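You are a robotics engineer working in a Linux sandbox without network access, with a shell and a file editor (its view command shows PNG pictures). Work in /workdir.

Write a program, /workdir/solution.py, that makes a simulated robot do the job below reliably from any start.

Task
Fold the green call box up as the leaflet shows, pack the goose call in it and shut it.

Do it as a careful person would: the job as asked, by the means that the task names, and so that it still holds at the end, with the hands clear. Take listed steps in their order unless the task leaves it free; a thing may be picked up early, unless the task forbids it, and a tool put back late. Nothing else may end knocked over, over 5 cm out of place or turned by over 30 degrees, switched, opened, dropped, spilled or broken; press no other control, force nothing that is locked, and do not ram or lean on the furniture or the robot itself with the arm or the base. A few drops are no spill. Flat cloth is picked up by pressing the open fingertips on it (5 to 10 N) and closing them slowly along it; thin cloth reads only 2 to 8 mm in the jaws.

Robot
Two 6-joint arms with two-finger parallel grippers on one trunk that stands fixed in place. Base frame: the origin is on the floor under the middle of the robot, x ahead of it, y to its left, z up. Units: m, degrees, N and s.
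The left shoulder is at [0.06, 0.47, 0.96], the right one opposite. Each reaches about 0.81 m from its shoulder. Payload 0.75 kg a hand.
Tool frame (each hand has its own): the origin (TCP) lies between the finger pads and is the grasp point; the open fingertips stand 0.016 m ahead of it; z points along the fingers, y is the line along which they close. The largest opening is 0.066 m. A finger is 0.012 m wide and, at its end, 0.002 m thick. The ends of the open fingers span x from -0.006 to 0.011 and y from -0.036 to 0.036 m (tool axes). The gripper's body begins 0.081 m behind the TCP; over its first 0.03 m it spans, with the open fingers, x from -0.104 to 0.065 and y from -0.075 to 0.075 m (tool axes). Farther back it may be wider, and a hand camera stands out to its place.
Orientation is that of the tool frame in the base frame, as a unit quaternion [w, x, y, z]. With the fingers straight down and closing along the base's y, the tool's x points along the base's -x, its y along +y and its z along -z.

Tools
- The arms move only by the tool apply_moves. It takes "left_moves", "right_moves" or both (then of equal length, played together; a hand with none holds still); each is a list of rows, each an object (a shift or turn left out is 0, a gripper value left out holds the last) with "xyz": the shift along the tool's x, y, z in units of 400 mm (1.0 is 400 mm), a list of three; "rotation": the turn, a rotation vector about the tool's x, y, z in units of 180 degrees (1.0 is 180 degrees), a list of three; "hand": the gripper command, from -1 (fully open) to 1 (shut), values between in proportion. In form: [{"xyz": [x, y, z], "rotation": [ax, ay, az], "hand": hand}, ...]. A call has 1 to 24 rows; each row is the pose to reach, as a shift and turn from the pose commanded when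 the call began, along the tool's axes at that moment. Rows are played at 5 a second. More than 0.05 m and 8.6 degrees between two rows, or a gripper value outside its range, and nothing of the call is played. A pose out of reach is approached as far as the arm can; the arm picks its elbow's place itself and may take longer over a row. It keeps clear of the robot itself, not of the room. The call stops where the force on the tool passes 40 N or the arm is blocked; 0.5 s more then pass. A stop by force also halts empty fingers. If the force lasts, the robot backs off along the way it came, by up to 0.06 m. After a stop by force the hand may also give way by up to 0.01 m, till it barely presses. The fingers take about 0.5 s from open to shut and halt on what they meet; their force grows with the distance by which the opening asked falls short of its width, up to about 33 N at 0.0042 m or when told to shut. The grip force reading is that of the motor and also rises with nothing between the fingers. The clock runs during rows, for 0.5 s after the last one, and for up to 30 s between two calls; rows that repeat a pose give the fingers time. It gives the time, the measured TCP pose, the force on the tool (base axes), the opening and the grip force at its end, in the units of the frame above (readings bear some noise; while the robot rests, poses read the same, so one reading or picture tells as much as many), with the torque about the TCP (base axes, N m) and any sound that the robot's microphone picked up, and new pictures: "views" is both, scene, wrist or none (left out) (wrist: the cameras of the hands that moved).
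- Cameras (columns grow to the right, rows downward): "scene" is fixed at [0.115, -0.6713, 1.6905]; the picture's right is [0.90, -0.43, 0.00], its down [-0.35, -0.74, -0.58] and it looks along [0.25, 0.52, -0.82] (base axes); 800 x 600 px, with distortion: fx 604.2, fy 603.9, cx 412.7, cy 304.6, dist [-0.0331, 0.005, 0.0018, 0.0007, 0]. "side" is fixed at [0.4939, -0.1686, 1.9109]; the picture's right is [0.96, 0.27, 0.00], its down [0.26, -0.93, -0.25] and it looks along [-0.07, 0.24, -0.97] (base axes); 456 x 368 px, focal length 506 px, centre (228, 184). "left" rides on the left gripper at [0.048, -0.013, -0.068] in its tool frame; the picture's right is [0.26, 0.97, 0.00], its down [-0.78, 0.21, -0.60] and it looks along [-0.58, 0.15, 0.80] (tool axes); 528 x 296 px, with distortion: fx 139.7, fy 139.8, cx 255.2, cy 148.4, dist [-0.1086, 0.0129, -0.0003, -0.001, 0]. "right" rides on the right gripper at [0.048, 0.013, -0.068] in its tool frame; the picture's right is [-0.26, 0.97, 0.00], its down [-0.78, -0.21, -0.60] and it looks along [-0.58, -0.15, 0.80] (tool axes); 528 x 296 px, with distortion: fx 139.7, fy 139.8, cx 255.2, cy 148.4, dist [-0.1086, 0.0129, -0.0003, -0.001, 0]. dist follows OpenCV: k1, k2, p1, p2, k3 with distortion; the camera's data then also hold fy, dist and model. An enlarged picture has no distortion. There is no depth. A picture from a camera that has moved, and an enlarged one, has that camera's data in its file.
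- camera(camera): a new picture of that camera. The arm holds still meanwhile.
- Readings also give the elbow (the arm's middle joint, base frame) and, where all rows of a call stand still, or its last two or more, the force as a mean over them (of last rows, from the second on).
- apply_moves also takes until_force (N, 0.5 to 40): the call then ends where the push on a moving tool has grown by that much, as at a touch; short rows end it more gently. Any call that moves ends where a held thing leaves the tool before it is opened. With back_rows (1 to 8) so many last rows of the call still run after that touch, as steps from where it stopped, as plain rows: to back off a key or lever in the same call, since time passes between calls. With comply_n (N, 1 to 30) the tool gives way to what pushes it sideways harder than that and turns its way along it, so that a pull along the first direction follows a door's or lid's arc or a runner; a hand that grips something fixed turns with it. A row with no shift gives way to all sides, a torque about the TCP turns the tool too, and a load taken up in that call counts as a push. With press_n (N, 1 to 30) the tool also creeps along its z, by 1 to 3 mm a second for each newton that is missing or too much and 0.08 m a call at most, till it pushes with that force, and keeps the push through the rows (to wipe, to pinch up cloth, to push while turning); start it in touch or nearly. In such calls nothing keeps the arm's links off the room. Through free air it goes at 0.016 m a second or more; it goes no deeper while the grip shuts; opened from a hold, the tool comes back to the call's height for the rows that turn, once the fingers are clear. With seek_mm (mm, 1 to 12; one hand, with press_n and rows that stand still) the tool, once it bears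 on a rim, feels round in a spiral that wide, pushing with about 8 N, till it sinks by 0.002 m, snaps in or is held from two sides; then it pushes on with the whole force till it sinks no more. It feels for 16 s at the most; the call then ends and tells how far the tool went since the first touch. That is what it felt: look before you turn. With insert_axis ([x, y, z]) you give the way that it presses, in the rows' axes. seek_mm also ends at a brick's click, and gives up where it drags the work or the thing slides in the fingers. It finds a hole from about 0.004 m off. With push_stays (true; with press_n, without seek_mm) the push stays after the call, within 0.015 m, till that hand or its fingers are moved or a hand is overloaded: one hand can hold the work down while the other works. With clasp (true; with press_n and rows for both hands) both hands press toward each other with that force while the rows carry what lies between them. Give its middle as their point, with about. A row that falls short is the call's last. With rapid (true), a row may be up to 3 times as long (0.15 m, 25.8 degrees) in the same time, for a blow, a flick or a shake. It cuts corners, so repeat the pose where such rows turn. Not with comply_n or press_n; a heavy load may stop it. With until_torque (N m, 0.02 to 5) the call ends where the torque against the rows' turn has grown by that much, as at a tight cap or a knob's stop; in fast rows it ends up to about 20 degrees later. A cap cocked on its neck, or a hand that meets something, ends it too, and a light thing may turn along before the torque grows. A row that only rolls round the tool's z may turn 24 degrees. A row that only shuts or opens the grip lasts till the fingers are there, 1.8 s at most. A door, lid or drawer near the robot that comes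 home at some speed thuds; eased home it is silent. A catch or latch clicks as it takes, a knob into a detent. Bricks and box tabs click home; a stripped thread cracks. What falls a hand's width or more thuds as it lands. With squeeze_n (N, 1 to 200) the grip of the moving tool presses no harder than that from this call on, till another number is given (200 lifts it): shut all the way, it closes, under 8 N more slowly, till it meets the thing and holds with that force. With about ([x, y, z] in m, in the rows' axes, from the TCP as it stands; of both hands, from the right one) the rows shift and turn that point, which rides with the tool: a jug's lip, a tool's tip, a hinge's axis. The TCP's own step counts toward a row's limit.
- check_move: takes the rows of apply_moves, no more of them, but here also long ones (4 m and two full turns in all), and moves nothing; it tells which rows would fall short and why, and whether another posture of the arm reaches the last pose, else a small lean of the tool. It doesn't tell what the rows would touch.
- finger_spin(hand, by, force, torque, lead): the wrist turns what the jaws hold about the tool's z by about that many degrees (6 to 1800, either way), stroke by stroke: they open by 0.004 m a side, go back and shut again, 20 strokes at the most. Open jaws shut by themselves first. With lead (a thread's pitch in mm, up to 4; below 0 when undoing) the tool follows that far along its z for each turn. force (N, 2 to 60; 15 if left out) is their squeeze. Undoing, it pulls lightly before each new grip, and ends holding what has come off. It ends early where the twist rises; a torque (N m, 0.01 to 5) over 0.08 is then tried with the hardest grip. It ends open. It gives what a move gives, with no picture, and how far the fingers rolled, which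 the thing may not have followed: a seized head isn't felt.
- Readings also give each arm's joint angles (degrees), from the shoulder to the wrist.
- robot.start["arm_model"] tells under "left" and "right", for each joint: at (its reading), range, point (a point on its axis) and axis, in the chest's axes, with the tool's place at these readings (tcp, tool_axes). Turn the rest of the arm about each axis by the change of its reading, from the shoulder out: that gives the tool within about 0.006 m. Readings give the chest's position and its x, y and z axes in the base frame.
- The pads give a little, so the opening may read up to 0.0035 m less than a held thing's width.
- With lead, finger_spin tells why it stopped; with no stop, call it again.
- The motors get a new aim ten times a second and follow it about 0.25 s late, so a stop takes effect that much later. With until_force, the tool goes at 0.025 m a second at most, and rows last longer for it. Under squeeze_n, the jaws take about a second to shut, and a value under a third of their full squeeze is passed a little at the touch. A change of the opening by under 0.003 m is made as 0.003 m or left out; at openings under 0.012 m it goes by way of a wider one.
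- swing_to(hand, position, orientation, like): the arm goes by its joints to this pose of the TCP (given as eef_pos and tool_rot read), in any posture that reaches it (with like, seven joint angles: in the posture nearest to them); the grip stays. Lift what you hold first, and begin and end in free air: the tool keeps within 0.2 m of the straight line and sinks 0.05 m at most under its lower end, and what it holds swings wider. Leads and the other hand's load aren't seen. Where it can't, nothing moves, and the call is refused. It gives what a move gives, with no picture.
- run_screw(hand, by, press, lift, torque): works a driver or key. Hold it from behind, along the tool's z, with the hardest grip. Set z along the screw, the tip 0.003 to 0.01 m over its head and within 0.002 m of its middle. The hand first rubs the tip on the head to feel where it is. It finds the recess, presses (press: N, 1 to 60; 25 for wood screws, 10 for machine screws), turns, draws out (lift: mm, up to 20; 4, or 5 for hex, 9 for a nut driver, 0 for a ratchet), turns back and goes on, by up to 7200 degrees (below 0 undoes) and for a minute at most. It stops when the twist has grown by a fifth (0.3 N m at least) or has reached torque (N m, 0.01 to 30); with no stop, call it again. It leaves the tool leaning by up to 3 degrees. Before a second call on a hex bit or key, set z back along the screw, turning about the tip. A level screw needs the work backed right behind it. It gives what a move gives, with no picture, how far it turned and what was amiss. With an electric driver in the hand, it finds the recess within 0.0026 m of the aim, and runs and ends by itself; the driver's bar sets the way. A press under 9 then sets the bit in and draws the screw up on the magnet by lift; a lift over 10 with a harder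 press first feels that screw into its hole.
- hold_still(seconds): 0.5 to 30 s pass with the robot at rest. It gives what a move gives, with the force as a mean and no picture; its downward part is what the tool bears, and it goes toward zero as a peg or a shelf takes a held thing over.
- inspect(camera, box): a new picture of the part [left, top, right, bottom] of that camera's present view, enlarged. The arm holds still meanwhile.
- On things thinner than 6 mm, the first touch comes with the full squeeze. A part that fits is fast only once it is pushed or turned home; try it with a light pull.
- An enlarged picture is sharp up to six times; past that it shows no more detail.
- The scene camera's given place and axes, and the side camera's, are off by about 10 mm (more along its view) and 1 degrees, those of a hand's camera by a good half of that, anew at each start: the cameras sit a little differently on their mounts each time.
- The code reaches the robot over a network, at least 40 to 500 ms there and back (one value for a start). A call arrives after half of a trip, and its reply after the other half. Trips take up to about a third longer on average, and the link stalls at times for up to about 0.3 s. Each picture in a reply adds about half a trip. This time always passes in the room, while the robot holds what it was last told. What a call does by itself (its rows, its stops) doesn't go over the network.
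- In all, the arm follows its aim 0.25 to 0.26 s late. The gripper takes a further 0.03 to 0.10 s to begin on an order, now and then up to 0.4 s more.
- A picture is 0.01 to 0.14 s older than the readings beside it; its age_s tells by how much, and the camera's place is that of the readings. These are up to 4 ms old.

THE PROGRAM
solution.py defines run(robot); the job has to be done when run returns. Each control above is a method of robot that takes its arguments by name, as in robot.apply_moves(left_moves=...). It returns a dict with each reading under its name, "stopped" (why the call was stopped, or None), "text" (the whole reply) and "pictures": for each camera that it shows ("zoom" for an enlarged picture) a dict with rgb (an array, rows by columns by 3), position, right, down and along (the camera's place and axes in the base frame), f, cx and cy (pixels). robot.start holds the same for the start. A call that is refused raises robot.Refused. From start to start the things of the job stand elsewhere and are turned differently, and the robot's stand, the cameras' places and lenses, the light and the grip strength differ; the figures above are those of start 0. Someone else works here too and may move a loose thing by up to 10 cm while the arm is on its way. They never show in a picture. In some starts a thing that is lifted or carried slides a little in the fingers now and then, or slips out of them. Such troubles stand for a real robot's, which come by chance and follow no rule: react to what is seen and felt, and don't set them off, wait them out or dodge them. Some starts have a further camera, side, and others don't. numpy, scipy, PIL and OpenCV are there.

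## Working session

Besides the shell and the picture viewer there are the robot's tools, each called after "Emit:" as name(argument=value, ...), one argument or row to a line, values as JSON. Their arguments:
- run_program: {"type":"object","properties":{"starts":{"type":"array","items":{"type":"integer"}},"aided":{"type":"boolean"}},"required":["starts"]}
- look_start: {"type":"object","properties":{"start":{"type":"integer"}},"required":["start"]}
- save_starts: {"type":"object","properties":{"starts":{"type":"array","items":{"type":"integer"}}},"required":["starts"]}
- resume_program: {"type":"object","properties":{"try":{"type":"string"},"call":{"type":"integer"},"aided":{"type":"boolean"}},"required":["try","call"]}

Start 0 reads:
time: 0.0
left_eef_pos: [0.3617, 0.3088, 1.0758]
left_tool_rot: [-0.007, 0.001, 1.0, 0.004]
left_wrist_force: [-0.6, -0.4, 0.2]
left_torque: [-0.01, 0.0, 0.03]
left_finger_gap: 0.066
left_gripper_force: 0.1
left_joint angles: [28.1, -2.6, 0.0, 90.1, 0.0, 93.4, 27.9]
left_elbow: [0.1001, 0.4492, 1.2622]
right_eef_pos: [0.3887, -0.6231, 1.044]
right_tool_rot: [-0.013, 0.002, 1.0, 0.005]
right_wrist_force: [-0.4, 0.9, 0.8]
right_torque: [0.02, 0.03, -0.01]
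right_finger_gap: 0.066
right_gripper_force: 0.1
right_joint angles: [-24.9, 1.8, 0.0, 90.9, -0.1, 88.9, -24.8]
right_elbow: [0.122, -0.499, 1.258]
chest position: [0.0, -0.0, 0.96]
chest axes: [[1.0, 0.0, 0.0], [0.0, 1.0, 0.0], [0.0, 0.0, 1.0]]
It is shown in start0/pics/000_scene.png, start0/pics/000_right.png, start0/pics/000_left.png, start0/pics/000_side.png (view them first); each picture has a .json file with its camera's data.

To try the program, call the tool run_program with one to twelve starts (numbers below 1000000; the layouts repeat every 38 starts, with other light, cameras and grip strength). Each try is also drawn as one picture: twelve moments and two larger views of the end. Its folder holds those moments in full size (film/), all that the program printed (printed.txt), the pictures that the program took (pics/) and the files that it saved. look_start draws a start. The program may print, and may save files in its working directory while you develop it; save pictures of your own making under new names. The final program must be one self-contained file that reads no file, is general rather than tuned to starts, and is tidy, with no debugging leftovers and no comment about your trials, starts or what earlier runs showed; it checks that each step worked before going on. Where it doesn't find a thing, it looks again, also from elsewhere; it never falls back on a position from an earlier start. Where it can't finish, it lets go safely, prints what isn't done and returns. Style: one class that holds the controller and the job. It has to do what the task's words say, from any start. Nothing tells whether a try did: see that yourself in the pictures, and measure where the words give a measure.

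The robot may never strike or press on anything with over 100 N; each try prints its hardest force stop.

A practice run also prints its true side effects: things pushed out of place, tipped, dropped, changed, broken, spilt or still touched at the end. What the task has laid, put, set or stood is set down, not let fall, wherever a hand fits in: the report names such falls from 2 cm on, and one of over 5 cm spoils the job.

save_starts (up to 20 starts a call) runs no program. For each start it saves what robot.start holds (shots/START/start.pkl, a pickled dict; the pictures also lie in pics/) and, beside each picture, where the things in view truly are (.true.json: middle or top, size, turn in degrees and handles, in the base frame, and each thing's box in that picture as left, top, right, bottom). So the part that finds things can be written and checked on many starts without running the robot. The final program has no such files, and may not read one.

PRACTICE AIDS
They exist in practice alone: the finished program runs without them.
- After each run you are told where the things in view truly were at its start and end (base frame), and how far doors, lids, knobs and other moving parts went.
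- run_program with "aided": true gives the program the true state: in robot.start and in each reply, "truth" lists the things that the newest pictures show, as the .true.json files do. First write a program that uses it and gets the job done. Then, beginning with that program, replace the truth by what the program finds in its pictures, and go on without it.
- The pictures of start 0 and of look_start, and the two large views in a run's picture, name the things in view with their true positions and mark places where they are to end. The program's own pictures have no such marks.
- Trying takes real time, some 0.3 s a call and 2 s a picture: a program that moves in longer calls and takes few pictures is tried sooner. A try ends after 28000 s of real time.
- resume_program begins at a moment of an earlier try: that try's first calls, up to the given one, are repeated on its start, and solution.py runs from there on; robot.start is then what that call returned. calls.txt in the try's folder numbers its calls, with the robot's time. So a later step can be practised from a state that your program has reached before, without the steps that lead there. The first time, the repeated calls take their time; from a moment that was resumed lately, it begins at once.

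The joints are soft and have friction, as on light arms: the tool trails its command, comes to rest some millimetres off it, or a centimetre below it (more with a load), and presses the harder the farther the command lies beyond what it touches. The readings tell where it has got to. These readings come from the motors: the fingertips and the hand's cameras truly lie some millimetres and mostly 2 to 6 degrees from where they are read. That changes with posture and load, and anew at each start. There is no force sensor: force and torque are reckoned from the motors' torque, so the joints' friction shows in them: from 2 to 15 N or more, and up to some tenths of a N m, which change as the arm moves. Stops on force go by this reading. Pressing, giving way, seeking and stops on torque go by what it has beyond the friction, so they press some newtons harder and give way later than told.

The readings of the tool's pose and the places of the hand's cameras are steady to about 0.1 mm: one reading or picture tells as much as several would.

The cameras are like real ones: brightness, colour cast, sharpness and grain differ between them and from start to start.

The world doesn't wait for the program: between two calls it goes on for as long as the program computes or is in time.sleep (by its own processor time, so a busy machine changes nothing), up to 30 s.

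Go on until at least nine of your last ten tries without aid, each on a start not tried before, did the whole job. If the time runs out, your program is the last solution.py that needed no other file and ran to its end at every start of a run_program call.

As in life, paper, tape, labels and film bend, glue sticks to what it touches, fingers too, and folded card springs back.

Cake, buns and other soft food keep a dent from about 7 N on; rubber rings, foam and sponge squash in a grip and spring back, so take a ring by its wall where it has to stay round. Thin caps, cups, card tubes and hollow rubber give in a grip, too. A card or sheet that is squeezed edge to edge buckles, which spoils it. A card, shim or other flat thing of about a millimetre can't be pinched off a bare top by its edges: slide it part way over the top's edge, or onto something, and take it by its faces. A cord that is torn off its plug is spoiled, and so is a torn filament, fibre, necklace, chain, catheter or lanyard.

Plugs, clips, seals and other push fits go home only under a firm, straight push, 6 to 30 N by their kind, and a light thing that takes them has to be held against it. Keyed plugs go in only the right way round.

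```bash
cd /workdir; ls -laR . | head -60; cat start0/pics/*.json; nproc; free -g; python3 -c "import sys; print(sys.version)"; pip list 2>/dev/null
```

```text
.:
total 16
drwxr-xr-x  4 agent agent 4096 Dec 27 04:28 .
drwxr-xr-x 22 root  root  4096 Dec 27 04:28 ..
drwxr-xr-x  2 agent agent 4096 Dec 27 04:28 pics
drwxr-xr-x  3 agent agent 4096 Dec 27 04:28 start0

./pics:
total 8
drwxr-xr-x 2 agent agent 4096 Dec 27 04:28 .
drwxr-xr-x 4 agent agent 4096 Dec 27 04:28 ..

./start0:
total 12
drwxr-xr-x 3 agent agent 4096 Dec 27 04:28 .
drwxr-xr-x 4 agent agent 4096 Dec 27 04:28 ..
drwxr-xr-x 2 agent agent 4096 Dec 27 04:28 pics

./start0/pics:
total 1368
drwxr-xr-x 2 agent agent   4096 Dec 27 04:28 .
drwxr-xr-x 3 agent agent   4096 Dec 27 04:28 ..
-rw-r--r-- 1 agent agent    276 Jan  1  1970 000_left.json
-rw-r--r-- 1 agent agent 240572 Jan  1  1970 000_left.png
-rw-r--r-- 1 agent agent    279 Jan  1  1970 000_right.json
-rw-r--r-- 1 agent agent 193761 Jan  1  1970 000_right.png
-rw-r--r-- 1 agent agent    275 Jan  1  1970 000_scene.json
-rw-r--r-- 1 agent agent 681790 Jan  1  1970 000_scene.png
-rw-r--r-- 1 agent agent    198 Jan  1  1970 000_side.json
-rw-r--r-- 1 agent agent 250866 Jan  1  1970 000_side.png
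{"position": [0.3135, 0.2951, 1.144], "right": [-0.2538, 0.9672, 0.0093], "down": [0.7841, 0.2002, 0.5875], "along": [0.5663, 0.1564, -0.8092], "f": 139.7, "cx": 255.2, "cy": 148.4, "fy": 139.8, "dist": [-0.1086, 0.0129, -0.0003, -0.001, 0], "model": "radial", "age_s": 0.016}{"position": [0.3423, -0.6118, 1.1138], "right": [0.2593, 0.9658, 0.0028], "down": [0.7902, -0.2139, 0.5744], "along": [0.5552, -0.1468, -0.8186], "f": 139.7, "cx": 255.2, "cy": 148.4, "fy": 139.8, "dist": [-0.1086, 0.0129, -0.0003, -0.001, 0], "model": "radial", "age_s": 0.043}{"position": [0.115, -0.6713, 1.6905], "right": [0.9046, -0.4264, 0.0], "down": [-0.3476, -0.7375, -0.5789], "along": [0.2468, 0.5237, -0.8154], "f": 604.2, "cx": 412.7, "cy": 304.6, "fy": 603.9, "dist": [-0.0331, 0.005, 0.0018, 0.0007, 0], "model": "radial", "age_s": 0.027}{"position": [0.4939, -0.1686, 1.9109], "right": [0.9623, 0.2718, 0.0], "down": [0.2631, -0.9315, -0.2513], "along": [-0.0683, 0.2418, -0.9679], "f": 505.5, "cx": 228.0, "cy": 184.0, "age_s": 0.025}2
               total        used        free      shared  buff/cache   available
Mem:               3           0           3           0           0           3
Swap:              0           0           0
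3.13.15 (main, Aug  5 2026, 12:25:43) [GCC 15.3.0]
```

View /workdir/start0/pics/000_scene.png

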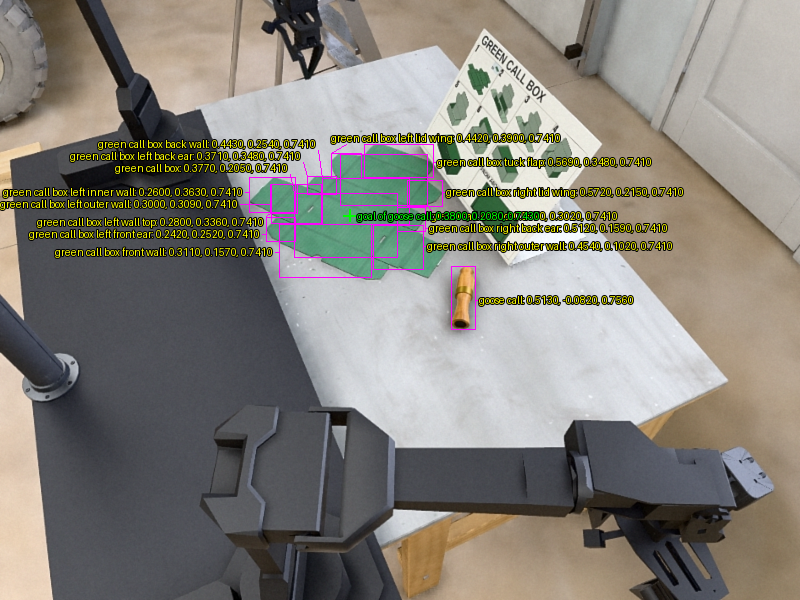

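View /workdir/start0/pics/000_side.png

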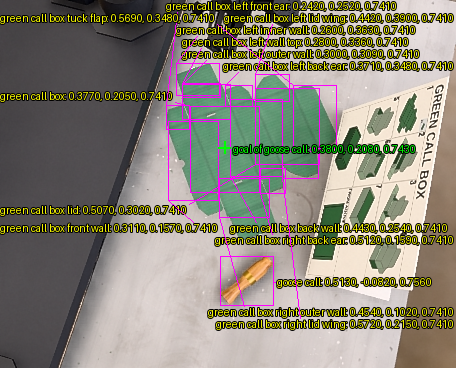

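View /workdir/start0/pics/000_left.png

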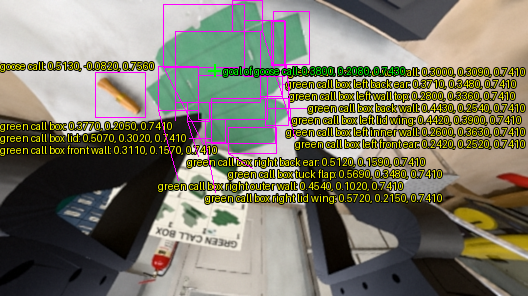

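View /workdir/start0/pics/000_right.png

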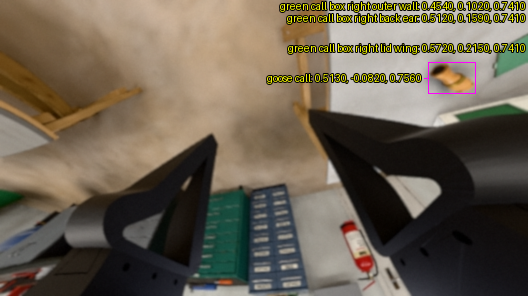

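Emit:
save_starts(
  starts=[0,1,2,3,4,5,6,7,8,9,10,11,12,13,14,15,16,17,18,19],
)

```text
shots/0: start.pkl, pics/000_scene.true.json, pics/000_right.true.json, pics/000_left.true.json, pics/000_side.true.json
shots/1: start.pkl, pics/000_scene.true.json, pics/000_right.true.json, pics/000_left.true.json, pics/000_side.true.json
shots/2: start.pkl, pics/000_scene.true.json, pics/000_right.true.json, pics/000_left.true.json, pics/000_side.true.json
shots/3: start.pkl, pics/000_scene.true.json, pics/000_right.true.json, pics/000_left.true.json, pics/000_side.true.json
shots/4: start.pkl, pics/000_scene.true.json, pics/000_right.true.json, pics/000_left.true.json, pics/000_side.true.json
shots/5: start.pkl, pics/000_scene.true.json, pics/000_right.true.json, pics/000_left.true.json, pics/000_side.true.json
shots/6: start.pkl, pics/000_scene.true.json, pics/000_right.true.json, pics/000_left.true.json, pics/000_side.true.json
shots/7: start.pkl, pics/000_scene.true.json, pics/000_right.true.json, pics/000_left.true.json, pics/000_side.true.json
shots/8: start.pkl, pics/000_scene.true.json, pics/000_right.true.json, pics/000_left.true.json, pics/000_side.true.json
shots/9: start.pkl, pics/000_scene.true.json, pics/000_right.true.json, pics/000_left.true.json, pics/000_side.true.json
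shots/10: start.pkl, pics/000_scene.true.json, pics/000_right.true.json, pics/000_left.true.json, pics/000_side.true.json
shots/11: start.pkl, pics/000_scene.true.json, pics/000_right.true.json, pics/000_left.true.json, pics/000_side.true.json
shots/12: start.pkl, pics/000_scene.true.json, pics/000_right.true.json, pics/000_left.true.json, pics/000_side.true.json
shots/13: start.pkl, pics/000_scene.true.json, pics/000_right.true.json, pics/000_left.true.json, pics/000_side.true.json
shots/14: start.pkl, pics/000_scene.true.json, pics/000_right.true.json, pics/000_left.true.json, pics/000_side.true.json
shots/15: start.pkl, pics/000_scene.true.json, pics/000_right.true.json, pics/000_left.true.json, pics/000_side.true.json
shots/16: start.pkl, pics/000_scene.true.json, pics/000_right.true.json, pics/000_left.true.json, pics/000_side.true.json
shots/17: start.pkl, pics/000_scene.true.json, pics/000_right.true.json, pics/000_left.true.json, pics/000_side.true.json
shots/18: start.pkl, pics/000_scene.true.json, pics/000_right.true.json, pics/000_left.true.json, pics/000_side.true.json
shots/19: start.pkl, pics/000_scene.true.json, pics/000_right.true.json, pics/000_left.true.json, pics/000_side.true.json
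```

```bash
cd /workdir; ls shots shots/0 pics | head -80; python3 -c "import numpy, scipy, cv2, PIL; print(numpy.__version__, scipy.__version__, cv2.__version__, PIL.__version__)"; python3 -c "import matplotlib" ; python3 -c "import mujoco"
```

```text
pics:

shots:
0
1
10
11
12
13
14
15
16
17
18
19
2
3
4
5
6
7
8
9

shots/0:
pics
start.pkl
2.3.5 1.16.1 4.12.0 12.3.0Traceback (most recent call last):
  File "<string>", line 1, in <module>
    import matplotlib
ModuleNotFoundError: No module named 'matplotlib'
```

```bash
cd /workdir; ls shots/*/pics | head -40; cat shots/0/pics/000_scene.true.json; python3 -c "
import pickle
d=pickle.load(open('shots/0/start.pkl','rb'))
for k,v in d.items():
    if k=='pictures':
        for c,p in v.items(): print(c,{a:(b if a!='rgb' else b.shape) for a,b in p.items()})
    else: print(k,repr(v))
"
```

```text
shots/0/pics:
000_left.json
000_left.png
000_left.true.json
000_right.json
000_right.png
000_right.true.json
000_scene.json
000_scene.png
000_scene.true.json
000_side.json
000_side.png
000_side.true.json

shots/1/pics:
000_left.json
000_left.png
000_left.true.json
000_right.json
000_right.png
000_right.true.json
000_scene.json
000_scene.png
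000_scene.true.json
000_side.json
000_side.png
000_side.true.json

shots/10/pics:
000_left.json
000_left.png
000_left.true.json
000_right.json
000_right.png
000_right.true.json
000_scene.json
000_scene.png
000_scene.true.json
000_side.json
000_side.png
{"time_s": 0.0, "things": [{"name": "green call box", "centre": [0.377, 0.205, 0.741], "size": [0.196, 0.103, 0.003], "yaw": -53.0, "tilt": 0, "foot_top_z": [0.74, 0.743], "box": [294, 193, 397, 257]}, {"name": "goose call", "centre": [0.513, -0.082, 0.756], "size": [0.132, 0.032, 0.032], "yaw": -123.0, "tilt": 0, "foot_top_z": [0.74, 0.772], "box": [451, 266, 475, 329]}, {"name": "green call box inside", "top": [0.38, 0.208, 0.743], "size": [0.152, 0.076], "yaw": -53.0}, {"name": "green call box left back ear", "centre": [0.371, 0.348, 0.741], "handles": [[0.358, 0.359, 0.741]], "moves": "turns", "axis": [0.8, 0.6, 0.0], "pivot": [0.387, 0.331, 0.741], "now": 0.0, "shut_open": [90.0, 0.0], "box": [307, 176, 336, 194]}, {"name": "green call box left outer wall", "centre": [0.3, 0.309, 0.741], "moves": "turns", "axis": [0.8, 0.6, 0.0], "pivot": [0.318, 0.284, 0.741], "now": -0.0, "shut_open": [90.0, 0.0], "box": [271, 184, 321, 223]}, {"name": "green call box left wall top", "centre": [0.28, 0.336, 0.741], "moves": "turns", "axis": [0.8, 0.6, 0.0], "pivot": [0.282, 0.333, 0.741], "now": -0.0, "shut_open": [90.0, 0.0], "box": [270, 184, 297, 213]}, {"name": "green call box back wall", "centre": [0.443, 0.254, 0.741], "moves": "turns", "axis": [0.6, -0.8, 0.0], "pivot": [0.418, 0.236, 0.741], "now": -0.0, "shut_open": [90.0, 0.0], "box": [322, 178, 409, 224]}, {"name": "green call box left inner wall", "centre": [0.26, 0.363, 0.741], "handles": [[0.247, 0.38, 0.741]], "moves": "turns", "axis": [0.8, 0.6, 0.0], "pivot": [0.278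, 0.339, 0.741], "now": -0.0, "shut_open": [90.0, 0.0], "box": [249, 177, 295, 212]}, {"name": "green call box left lid wing", "centre": [0.442, 0.39, 0.741], "handles": [[0.437, 0.413, 0.741]], "moves": "turns", "axis": [0.8, 0.6, 0.0], "pivot": [0.454, 0.371, 0.741], "now": 0.0, "shut_open": [90.0, 0.0], "box": [331, 153, 361, 178]}, {"name": "green call box left front ear", "centre": [0.242, 0.252, 0.741], "handles": [[0.235, 0.267, 0.741]], "moves": "turns", "axis": [0.8, 0.6, 0.0], "pivot": [0.254, 0.232, 0.741], "now": -0.0, "shut_open": [90.0, 0.0], "box": [266, 217, 295, 241]}, {"name": "green call box lid", "centre": [0.507, 0.302, 0.741], "moves": "turns", "axis": [0.6, -0.8, 0.0], "pivot": [0.467, 0.272, 0.741], "now": -0.0, "shut_open": [90.0, 0.0], "box": [340, 154, 427, 205]}, {"name": "green call box front wall", "centre": [0.311, 0.157, 0.741], "moves": "turns", "axis": [-0.6, 0.8, 0.0], "pivot": [0.335, 0.175, 0.741], "now": 0.0, "shut_open": [90.0, 0.0], "box": [279, 224, 371, 277]}, {"name": "green call box right back ear", "centre": [0.512, 0.159, 0.741], "handles": [[0.519, 0.143, 0.741]], "moves": "turns", "axis": [-0.8, -0.6, 0.0], "pivot": [0.5, 0.179, 0.741], "now": 0.0, "shut_open": [90.0, 0.0], "box": [397, 207, 425, 231]}, {"name": "green call box tuck flap", "centre": [0.569, 0.348, 0.741], "handles": [[0.584, 0.359, 0.741]], "moves": "turns", "axis": [0.6, -0.8, 0.0], "pivot": [0.547, 0.332, 0.741], "now": -0.0, "shut_open": [90.0, 0.0], "box": [364, 144, 433, 177]}, {"name": "green call box right outer wall", "centre": [0.454, 0.102, 0.741], "moves": "turns", "axis": [-0.8, -0.6, 0.0], "pivot": [0.435, 0.126, 0.741], "now": -0.0, "shut_open": [90.0, 0.0], "box": [373, 225, 423, 269]}, {"name": "green call box right lid wing", "centre": [0.572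, 0.215, 0.741], "handles": [[0.593, 0.203, 0.741]], "moves": "turns", "axis": [-0.8, -0.6, 0.0], "pivot": [0.558, 0.231, 0.741], "now": 0.0, "shut_open": [90.0, 0.0], "box": [407, 180, 442, 206]}]}stopped None
text 'time: 0.0\nleft_eef_pos: [0.3617, 0.3088, 1.0758]\nleft_tool_rot: [-0.007, 0.001, 1.0, 0.004]\nleft_wrist_force: [-0.6, -0.4, 0.2]\nleft_torque: [-0.01, 0.0, 0.03]\nleft_finger_gap: 0.066\nleft_gripper_force: 0.1\nleft_joint angles: [28.1, -2.6, 0.0, 90.1, 0.0, 93.4, 27.9]\nleft_elbow: [0.1001, 0.4492, 1.2622]\nright_eef_pos: [0.3887, -0.6231, 1.044]\nright_tool_rot: [-0.013, 0.002, 1.0, 0.005]\nright_wrist_force: [-0.4, 0.9, 0.8]\nright_torque: [0.02, 0.03, -0.01]\nright_finger_gap: 0.066\nright_gripper_force: 0.1\nright_joint angles: [-24.9, 1.8, 0.0, 90.9, -0.1, 88.9, -24.8]\nright_elbow: [0.122, -0.499, 1.258]\nchest position: [0.0, -0.0, 0.96]\nchest axes: [[1.0, 0.0, 0.0], [0.0, 1.0, 0.0], [0.0, 0.0, 1.0]]'
time 0.0
left_eef_pos [0.3617, 0.3088, 1.0758]
left_tool_rot [-0.007, 0.001, 1.0, 0.004]
left_wrist_force [-0.6, -0.4, 0.2]
left_torque [-0.01, 0.0, 0.03]
left_finger_gap 0.066
left_gripper_force 0.1
left_joint angles [28.1, -2.6, 0.0, 90.1, 0.0, 93.4, 27.9]
left_elbow [0.1001, 0.4492, 1.2622]
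right_eef_pos [0.3887, -0.6231, 1.044]
right_tool_rot [-0.013, 0.002, 1.0, 0.005]
right_wrist_force [-0.4, 0.9, 0.8]
right_torque [0.02, 0.03, -0.01]
right_finger_gap 0.066
right_gripper_force 0.1
right_joint angles [-24.9, 1.8, 0.0, 90.9, -0.1, 88.9, -24.8]
right_elbow [0.122, -0.499, 1.258]
chest position [0.0, -0.0, 0.96]
chest axes [[1.0, 0.0, 0.0], [0.0, 1.0, 0.0], [0.0, 0.0, 1.0]]
scene {'position': array([ 0.115 , -0.6713,  1.6905]), 'right': array([ 0.9046, -0.4264,  0.    ]), 'down': array([-0.3476, -0.7375, -0.5789]), 'along': array([ 0.2468,  0.5237, -0.8154]), 'f': 604.2, 'cx': 412.7, 'cy': 304.6, 'fy': 603.9, 'dist': array([-0.0331,  0.005 ,  0.0018,  0.0007,  0.    ]), 'model': 'radial', 'age_s': 0.027, 'rgb': (600, 800, 3)}
right {'position': array([ 0.3423, -0.6118,  1.1138]), 'right': array([0.2593, 0.9658, 0.0028]), 'down': array([ 0.7902, -0.2139,  0.5744]), 'along': array([ 0.5552, -0.1468, -0.8186]), 'f': 139.7, 'cx': 255.2, 'cy': 148.4, 'fy': 139.8, 'dist': array([-0.1086,  0.0129, -0.0003, -0.001 ,  0.    ]), 'model': 'radial', 'age_s': 0.043, 'rgb': (296, 528, 3)}
left {'position': array([0.3135, 0.2951, 1.144 ]), 'right': array([-0.2538,  0.9672,  0.0093]), 'down': array([0.7841, 0.2002, 0.5875]), 'along': array([ 0.5663,  0.1564, -0.8092]), 'f': 139.7, 'cx': 255.2, 'cy': 148.4, 'fy': 139.8, 'dist': array([-0.1086,  0.0129, -0.0003, -0.001 ,  0.    ]), 'model': 'radial', 'age_s': 0.016, 'rgb': (296, 528, 3)}
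side {'position': array([ 0.4939, -0.1686,  1.9109]), 'right': array([0.9623, 0.2718, 0.    ]), 'down': array([ 0.2631, -0.9315, -0.2513]), 'along': array([-0.0683,  0.2418, -0.9679]), 'f': 505.5, 'cx': 228.0, 'cy': 184.0, 'age_s': 0.025, 'rgb': (368, 456, 3)}
arm_model {'left': {'at': [28.1, -2.65, 0.0, 90.12, 0.05, 93.43, 27.95], 'range': [[-175.0, 175.0], [-104.0, 70.0], [0.0, 0.0], [2.0, 178.0], [-175.0, 175.0], [-105.0, 126.0], [-175.0, 175.0]], 'point': [[0.06, 0.47, -0.048], [0.06, 0.47, 0.0], [0.06, 0.47, 0.0], [0.1003, 0.4485, 0.3024], [0.2765, 0.3544, 0.3112], [0.3646, 0.3074, 0.3156], [0.3631, 0.3081, 0.2109]], 'axis': [[0.0, 0.0, -1.0], [0.471, 0.8821, 0.0], [0.0, 0.0, 0.0], [0.471, 0.8821, 0.0], [-0.8813, 0.4705, -0.044], [0.471, 0.8821, -0.0008], [0.0144, -0.0068, 0.9999]], 'slides': [False, False, False, False, False, False, False], 'tcp': [0.3618, 0.3087, 0.1159], 'tool_axes': [[-0.9999, 0.0018, 0.0136], [0.0019, 1.0, 0.0067], [-0.0136, 0.0068, -0.9999]]}, 'right': {'at': [-24.91, 1.78, 0.0, 90.94, -0.08, 88.94, -24.76], 'range': [[-175.0, 175.0], [-104.0, 70.0], [0.0, 0.0], [2.0, 178.0], [-175.0, 175.0], [-105.0, 126.0], [-175.0, 175.0]], 'point': [[0.06, -0.47, -0.0481], [0.06, -0.47, 0.0], [0.06, -0.47, 0.0], [0.1224, -0.499, 0.298], [0.3036, -0.5831, 0.2885], [0.3942, -0.6252, 0.2838], [0.3914, -0.6241, 0.1791]], 'axis': [[0.0, 0.0, 1.0], [0.4212, 0.907, 0.0], [0.0, 0.0, 0.0], [0.4212, 0.907, 0.0], [0.906, -0.4207, -0.0475], [0.4211, 0.907, -0.0014], [-0.0269, 0.0109, -0.9996]], 'slides': [False, False, False, False, False, False, False], 'tcp': [0.3889, -0.623, 0.0841], 'tool_axes': [[-0.9997, 0.0032, 0.0262], [0.0034, 0.9999, 0.0108], [-0.0261, 0.0109, -0.9996]]}}
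```

Emit:
save_starts(
  starts=[20,21,22,23,24,25,26,27,28,29,30,31,32,33,34,35,36,37],
)

```text
shots/20: start.pkl, pics/000_scene.true.json, pics/000_right.true.json, pics/000_left.true.json, pics/000_side.true.json
shots/21: start.pkl, pics/000_scene.true.json, pics/000_right.true.json, pics/000_left.true.json, pics/000_side.true.json
shots/22: start.pkl, pics/000_scene.true.json, pics/000_right.true.json, pics/000_left.true.json, pics/000_side.true.json
shots/23: start.pkl, pics/000_scene.true.json, pics/000_right.true.json, pics/000_left.true.json, pics/000_side.true.json
shots/24: start.pkl, pics/000_scene.true.json, pics/000_right.true.json, pics/000_left.true.json, pics/000_side.true.json
shots/25: start.pkl, pics/000_scene.true.json, pics/000_right.true.json, pics/000_left.true.json, pics/000_side.true.json
shots/26: start.pkl, pics/000_scene.true.json, pics/000_right.true.json, pics/000_left.true.json, pics/000_side.true.json
shots/27: start.pkl, pics/000_scene.true.json, pics/000_right.true.json, pics/000_left.true.json, pics/000_side.true.json
shots/28: start.pkl, pics/000_scene.true.json, pics/000_right.true.json, pics/000_left.true.json, pics/000_side.true.json
shots/29: start.pkl, pics/000_scene.true.json, pics/000_right.true.json, pics/000_left.true.json, pics/000_side.true.json
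shots/30: start.pkl, pics/000_scene.true.json, pics/000_right.true.json, pics/000_left.true.json, pics/000_side.true.json
shots/31: start.pkl, pics/000_scene.true.json, pics/000_right.true.json, pics/000_left.true.json, pics/000_side.true.json
shots/32: start.pkl, pics/000_scene.true.json, pics/000_right.true.json, pics/000_left.true.json, pics/000_side.true.json
shots/33: start.pkl, pics/000_scene.true.json, pics/000_right.true.json, pics/000_left.true.json, pics/000_side.true.json
shots/34: start.pkl, pics/000_scene.true.json, pics/000_right.true.json, pics/000_left.true.json, pics/000_side.true.json
shots/35: start.pkl, pics/000_scene.true.json, pics/000_right.true.json, pics/000_left.true.json, pics/000_side.true.json
shots/36: start.pkl, pics/000_scene.true.json, pics/000_right.true.json, pics/000_left.true.json, pics/000_side.true.json
shots/37: start.pkl, pics/000_scene.true.json, pics/000_right.true.json, pics/000_left.true.json, pics/000_side.true.json
```

```bash
cd /workdir; mkdir -p dev out; cat > dev/mont.py <<'E'
import pickle, numpy as np, cv2, json
ims=[]
for s in range(38):
    d=pickle.load(open(f'shots/{s}/start.pkl','rb'))
    im=d['pictures']['scene']['rgb']
    T={}
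    import glob
    for f in glob.glob(f'shots/{s}/pics/*.true.json'):
        for t in json.load(open(f))['things']: T[t['name']]=t
    b=T['green call box']; g=T.get('goose call')
    print(s, list(d['pictures']), im.shape, b['centre'], b['size'], b['yaw'], '|', g['centre'], g['size'], g['yaw'], '| in', T['green call box inside']['size'], np.round(d['pictures']['scene']['position'],2), d['left_elbow'], [n for n in T if not n.startswith('green call box') and n!='goose call'], d['chest position'])
    im=cv2.resize(im,(480,360),interpolation=cv2.INTER_AREA)
    cv2.putText(im,str(s),(5,25),0,0.9,(255,0,0),2)
    ims.append(im)
while len(ims)%12: ims.append(np.zeros_like(ims[0]))
for k in range(len(ims)//12):
    M=np.vstack([np.hstack(ims[k*12+r*4:k*12+r*4+4]) for r in range(3)])
    cv2.imwrite(f'out/mont{k}.png',M[...,::-1])
E
python3 dev/mont.py
```

```text
0 ['scene', 'right', 'left', 'side'] (600, 800, 3) [0.377, 0.205, 0.741] [0.196, 0.103, 0.003] -53.0 | [0.513, -0.082, 0.756] [0.132, 0.032, 0.032] -123.0 | in [0.152, 0.076] [ 0.12 -0.67  1.69] [0.1001, 0.4492, 1.2622] [] [0.0, -0.0, 0.96]
1 ['scene', 'right', 'left', 'side'] (600, 800, 3) [0.288, 0.068, 0.741] [0.196, 0.103, 0.003] -96.0 | [0.491, -0.181, 0.756] [0.132, 0.032, 0.032] -64.0 | in [0.152, 0.076] [0.27 0.57 1.5 ] [0.1309, 0.3829, 1.245] [] [0.0, 0.0, 0.96]
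2 ['scene', 'right', 'left', 'side'] (600, 800, 3) [0.263, 0.156, 0.741] [0.196, 0.103, 0.003] -91.0 | [0.381, -0.222, 0.756] [0.132, 0.032, 0.032] -96.0 | in [0.152, 0.076] [0.04 0.71 1.34] [0.1159, 0.4242, 1.257] [] [0.0, 0.0001, 0.96]
3 ['scene', 'right', 'left', 'side'] (600, 800, 3) [0.311, 0.082, 0.742] [0.196, 0.103, 0.003] -67.0 | [0.415, -0.133, 0.757] [0.132, 0.032, 0.032] 36.0 | in [0.152, 0.076] [0.19 0.66 1.4 ] [0.14, 0.4, 1.247] [] [-0.0, 0.0, 0.9599]
4 ['scene', 'right', 'left', 'side'] (600, 800, 3) [0.356, 0.152, 0.741] [0.196, 0.103, 0.003] -93.0 | [0.412, -0.194, 0.756] [0.132, 0.032, 0.032] 89.0 | in [0.152, 0.076] [0.22 0.74 1.37] [0.126, 0.435, 1.2571] [] [-0.0, 0.0001, 0.9601]
5 ['scene', 'right', 'left', 'side'] (600, 800, 3) [0.363, 0.003, 0.741] [0.196, 0.103, 0.003] -84.0 | [0.444, -0.218, 0.756] [0.132, 0.032, 0.032] 47.0 | in [0.152, 0.076] [-0.15 -0.75  2.21] [0.1571, 0.3432, 1.221] [] [0.0002, 0.0, 0.9599]
6 ['scene', 'right', 'left', 'side'] (600, 800, 3) [0.315, 0.046, 0.741] [0.196, 0.103, 0.003] -116.0 | [0.402, -0.242, 0.756] [0.132, 0.032, 0.032] -56.0 | in [0.152, 0.076] [0.15 0.65 1.42] [0.1393, 0.3259, 1.218] [] [0.0, -0.0, 0.9601]
7 ['scene', 'right', 'left', 'side'] (600, 800, 3) [0.353, 0.168, 0.741] [0.196, 0.103, 0.003] -74.0 | [0.483, -0.144, 0.756] [0.132, 0.032, 0.032] 145.0 | in [0.152, 0.076] [0.05 1.06 1.52] [0.085, 0.4561, 1.265] [] [0.0001, -0.0001, 0.96]
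8 ['scene', 'right', 'left', 'side'] (600, 800, 3) [0.348, 0.035, 0.741] [0.196, 0.103, 0.003] -90.0 | [0.434, -0.28, 0.756] [0.132, 0.032, 0.032] -23.0 | in [0.152, 0.076] [0.22 0.59 1.48] [0.149, 0.356, 1.23] [] [0.0, -0.0002, 0.96]
9 ['scene', 'right', 'left', 'side'] (600, 800, 3) [0.337, 0.189, 0.741] [0.196, 0.103, 0.003] -90.0 | [0.398, -0.058, 0.756] [0.132, 0.032, 0.032] 23.0 | in [0.152, 0.076] [0.31 0.94 1.38] [0.135, 0.4489, 1.256] [] [-0.0, 0.0002, 0.96]
10 ['scene', 'right', 'left', 'side'] (600, 800, 3) [0.337, 0.061, 0.741] [0.196, 0.103, 0.003] -69.0 | [0.384, -0.362, 0.756] [0.132, 0.032, 0.032] 85.0 | in [0.152, 0.076] [0.19 0.66 1.35] [0.1261, 0.3542, 1.2351] [] [0.0001, 0.0, 0.96]
11 ['scene', 'right', 'left', 'side'] (600, 800, 3) [0.317, 0.086, 0.741] [0.196, 0.103, 0.003] -76.0 | [0.582, -0.177, 0.756] [0.132, 0.032, 0.032] -105.0 | in [0.152, 0.076] [-0.03  0.33  1.6 ] [0.1451, 0.3959, 1.2437] [] [-0.0, 0.0001, 0.9601]
12 ['scene', 'right', 'left', 'side'] (600, 800, 3) [0.292, 0.061, 0.741] [0.196, 0.103, 0.003] -62.0 | [0.472, -0.143, 0.756] [0.132, 0.032, 0.032] -78.0 | in [0.152, 0.076] [0.21 0.72 1.43] [0.1189, 0.3669, 1.242] [] [0.0001, -0.0002, 0.9598]
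13 ['scene', 'right', 'left', 'side'] (600, 800, 3) [0.351, 0.12, 0.741] [0.196, 0.103, 0.003] -97.0 | [0.479, -0.119, 0.756] [0.132, 0.032, 0.032] -165.0 | in [0.152, 0.076] [0.08 0.83 1.39] [0.124, 0.4169, 1.254] [] [-0.0001, 0.0001, 0.9601]
14 ['scene', 'right', 'left', 'side'] (600, 800, 3) [0.331, 0.033, 0.741] [0.196, 0.103, 0.003] -73.0 | [0.357, -0.281, 0.756] [0.132, 0.032, 0.032] -60.0 | in [0.152, 0.076] [0.18 0.58 1.42] [0.1449, 0.3112, 1.2072] [] [0.0002, -0.0001, 0.9599]
15 ['scene', 'right', 'left', 'side'] (600, 800, 3) [0.23, 0.05, 0.741] [0.196, 0.103, 0.003] -93.0 | [0.315, -0.258, 0.756] [0.132, 0.032, 0.032] -122.0 | in [0.152, 0.076] [ 0.88 -0.18  1.43] [0.153, 0.3491, 1.2251] [] [-0.0001, -0.0002, 0.96]
16 ['scene', 'right', 'left', 'side'] (600, 800, 3) [0.281, 0.174, 0.741] [0.196, 0.103, 0.003] -103.0 | [0.433, -0.027, 0.756] [0.132, 0.032, 0.032] 57.0 | in [0.152, 0.076] [0.17 0.79 1.4 ] [0.06, 0.4699, 1.2659] [] [0.0001, -0.0001, 0.9601]
17 ['scene', 'right', 'left', 'side'] (600, 800, 3) [0.299, 0.061, 0.741] [0.196, 0.103, 0.003] -113.0 | [0.377, -0.327, 0.756] [0.132, 0.032, 0.032] -126.0 | in [0.152, 0.076] [ 0.11 -0.7   1.36] [0.1429, 0.3171, 1.211] [] [0.0001, 0.0001, 0.9601]
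18 ['scene', 'right', 'left', 'side'] (600, 800, 3) [0.241, 0.04, 0.741] [0.196, 0.103, 0.003] -104.0 | [0.41, -0.198, 0.756] [0.132, 0.032, 0.032] -129.0 | in [0.152, 0.076] [0.18 0.68 1.47] [0.134, 0.3369, 1.2251] [] [-0.0001, 0.0001, 0.9599]
19 ['scene', 'right', 'left', 'side'] (600, 800, 3) [0.374, 0.097, 0.741] [0.196, 0.103, 0.003] -122.0 | [0.503, -0.171, 0.756] [0.132, 0.032, 0.032] 124.0 | in [0.152, 0.076] [0.35 0.65 1.44] [0.1509, 0.389, 1.2411] [] [0.0, 0.0001, 0.9599]
20 ['scene', 'right', 'left', 'side'] (600, 800, 3) [0.311, 0.158, 0.741] [0.196, 0.103, 0.003] -68.0 | [0.351, -0.247, 0.756] [0.132, 0.032, 0.032] 133.0 | in [0.152, 0.076] [0.25 0.77 1.36] [0.1069, 0.432, 1.26] [] [-0.0001, -0.0, 0.9599]
21 ['scene', 'right', 'left', 'side'] (600, 800, 3) [0.341, 0.029, 0.741] [0.196, 0.103, 0.003] -77.0 | [0.399, -0.267, 0.756] [0.132, 0.032, 0.032] -81.0 | in [0.152, 0.076] [0.24 0.61 1.37] [0.1651, 0.3292, 1.2101] [] [-0.0001, -0.0001, 0.96]
22 ['scene', 'right', 'left', 'side'] (600, 800, 3) [0.331, 0.133, 0.741] [0.196, 0.103, 0.003] -86.0 | [0.328, -0.204, 0.756] [0.132, 0.032, 0.032] 64.0 | in [0.152, 0.076] [-0.    0.39  1.6 ] [0.1999, 0.424, 1.2281] [] [0.0001, -0.0001, 0.9599]
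23 ['scene', 'right', 'left', 'side'] (600, 800, 3) [0.291, -0.022, 0.741] [0.196, 0.103, 0.003] -93.0 | [0.361, -0.369, 0.756] [0.132, 0.032, 0.032] 69.0 | in [0.152, 0.076] [ 0.77 -1.06  1.5 ] [0.159, 0.264, 1.163] [] [-0.0002, 0.0, 0.9601]
24 ['scene', 'right', 'left', 'side'] (600, 800, 3) [0.34, 0.093, 0.741] [0.196, 0.103, 0.003] -89.0 | [0.525, -0.116, 0.756] [0.132, 0.032, 0.032] 21.0 | in [0.152, 0.076] [0.25 0.74 1.39] [0.13, 0.385, 1.2451] [] [-0.0, 0.0001, 0.96]
25 ['scene', 'right', 'left', 'side'] (600, 800, 3) [0.295, 0.186, 0.741] [0.196, 0.103, 0.003] -109.0 | [0.404, -0.226, 0.756] [0.132, 0.032, 0.032] -167.0 | in [0.152, 0.076] [-0.48 -0.87  1.96] [0.1072, 0.4319, 1.2599] [] [-0.0, 0.0, 0.96]
26 ['scene', 'right', 'left', 'side'] (600, 800, 3) [0.296, 0.186, 0.741] [0.196, 0.103, 0.003] -70.0 | [0.349, -0.154, 0.756] [0.132, 0.032, 0.032] -178.0 | in [0.152, 0.076] [0.9  0.33 1.46] [0.141, 0.432, 1.2521] [] [0.0001, 0.0001, 0.9599]
27 ['scene', 'right', 'left', 'side'] (600, 800, 3) [0.355, 0.16, 0.741] [0.196, 0.103, 0.003] -79.0 | [0.666, -0.172, 0.756] [0.132, 0.032, 0.032] -178.0 | in [0.152, 0.076] [ 0.87 -0.59  1.69] [0.1599, 0.4019, 1.2408] [] [0.0, 0.0, 0.9601]
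28 ['scene', 'right', 'left', 'side'] (600, 800, 3) [0.337, 0.19, 0.741] [0.196, 0.103, 0.003] -56.0 | [0.369, -0.172, 0.756] [0.132, 0.032, 0.032] -25.0 | in [0.152, 0.076] [ 0.04 -0.32  1.56] [0.1508, 0.44, 1.2509] [] [-0.0001, 0.0, 0.9601]
29 ['scene', 'right', 'left', 'side'] (600, 800, 3) [0.322, 0.083, 0.741] [0.196, 0.103, 0.003] -118.0 | [0.374, -0.213, 0.756] [0.132, 0.032, 0.032] 178.0 | in [0.152, 0.076] [-0.18  0.46  1.34] [0.1688, 0.367, 1.2259] [] [0.0, 0.0, 0.9602]
30 ['scene', 'right', 'left', 'side'] (600, 800, 3) [0.371, 0.125, 0.741] [0.196, 0.103, 0.003] -127.0 | [0.577, -0.108, 0.756] [0.132, 0.032, 0.032] 175.0 | in [0.152, 0.076] [0.08 1.17 2.03] [0.1399, 0.4291, 1.2521] [] [-0.0, 0.0001, 0.96]
31 ['scene', 'right', 'left', 'side'] (600, 800, 3) [0.324, 0.154, 0.741] [0.196, 0.103, 0.003] -81.0 | [0.556, -0.1, 0.756] [0.132, 0.032, 0.032] -138.0 | in [0.152, 0.076] [0.34 0.74 1.41] [0.102, 0.4499, 1.2621] [] [-0.0, 0.0001, 0.9601]
32 ['scene', 'right', 'left', 'side'] (600, 800, 3) [0.313, 0.112, 0.741] [0.196, 0.103, 0.003] -128.0 | [0.404, -0.19, 0.756] [0.132, 0.032, 0.032] 104.0 | in [0.152, 0.076] [ 0.9  -0.27  1.42] [0.187, 0.3998, 1.2288] [] [0.0002, -0.0, 0.96]
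33 ['scene', 'right', 'left', 'side'] (600, 800, 3) [0.28, 0.081, 0.741] [0.196, 0.103, 0.003] -60.0 | [0.325, -0.167, 0.756] [0.132, 0.032, 0.032] 109.0 | in [0.152, 0.076] [ 0.87 -0.14  1.47] [0.1371, 0.4051, 1.2488] [] [-0.0001, 0.0, 0.96]
34 ['scene', 'right', 'left', 'side'] (600, 800, 3) [0.296, 0.015, 0.741] [0.196, 0.103, 0.003] -57.0 | [0.409, -0.281, 0.756] [0.132, 0.032, 0.032] -86.0 | in [0.152, 0.076] [0.26 0.66 1.42] [0.1709, 0.3148, 1.1992] [] [-0.0001, -0.0001, 0.96]
35 ['scene', 'right', 'left', 'side'] (600, 800, 3) [0.382, 0.051, 0.741] [0.196, 0.103, 0.003] -66.0 | [0.388, -0.218, 0.756] [0.132, 0.032, 0.032] 138.0 | in [0.152, 0.076] [0.18 0.65 1.32] [0.1769, 0.3568, 1.2191] [] [-0.0001, 0.0001, 0.9601]
36 ['scene', 'right', 'left', 'side'] (600, 800, 3) [0.306, 0.215, 0.741] [0.196, 0.103, 0.003] -85.0 | [0.458, 0.012, 0.756] [0.132, 0.032, 0.032] 174.0 | in [0.152, 0.076] [0.03 0.8  1.33] [0.0771, 0.4631, 1.265] [] [-0.0001, -0.0002, 0.9601]
37 ['scene', 'right', 'left', 'side'] (600, 800, 3) [0.259, 0.116, 0.741] [0.196, 0.103, 0.003] -57.0 | [0.42, -0.083, 0.756] [0.132, 0.032, 0.032] 38.0 | in [0.152, 0.076] [0.98 0.13 1.4 ] [0.126, 0.4149, 1.2529] [] [-0.0002, 0.0001, 0.96]
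```

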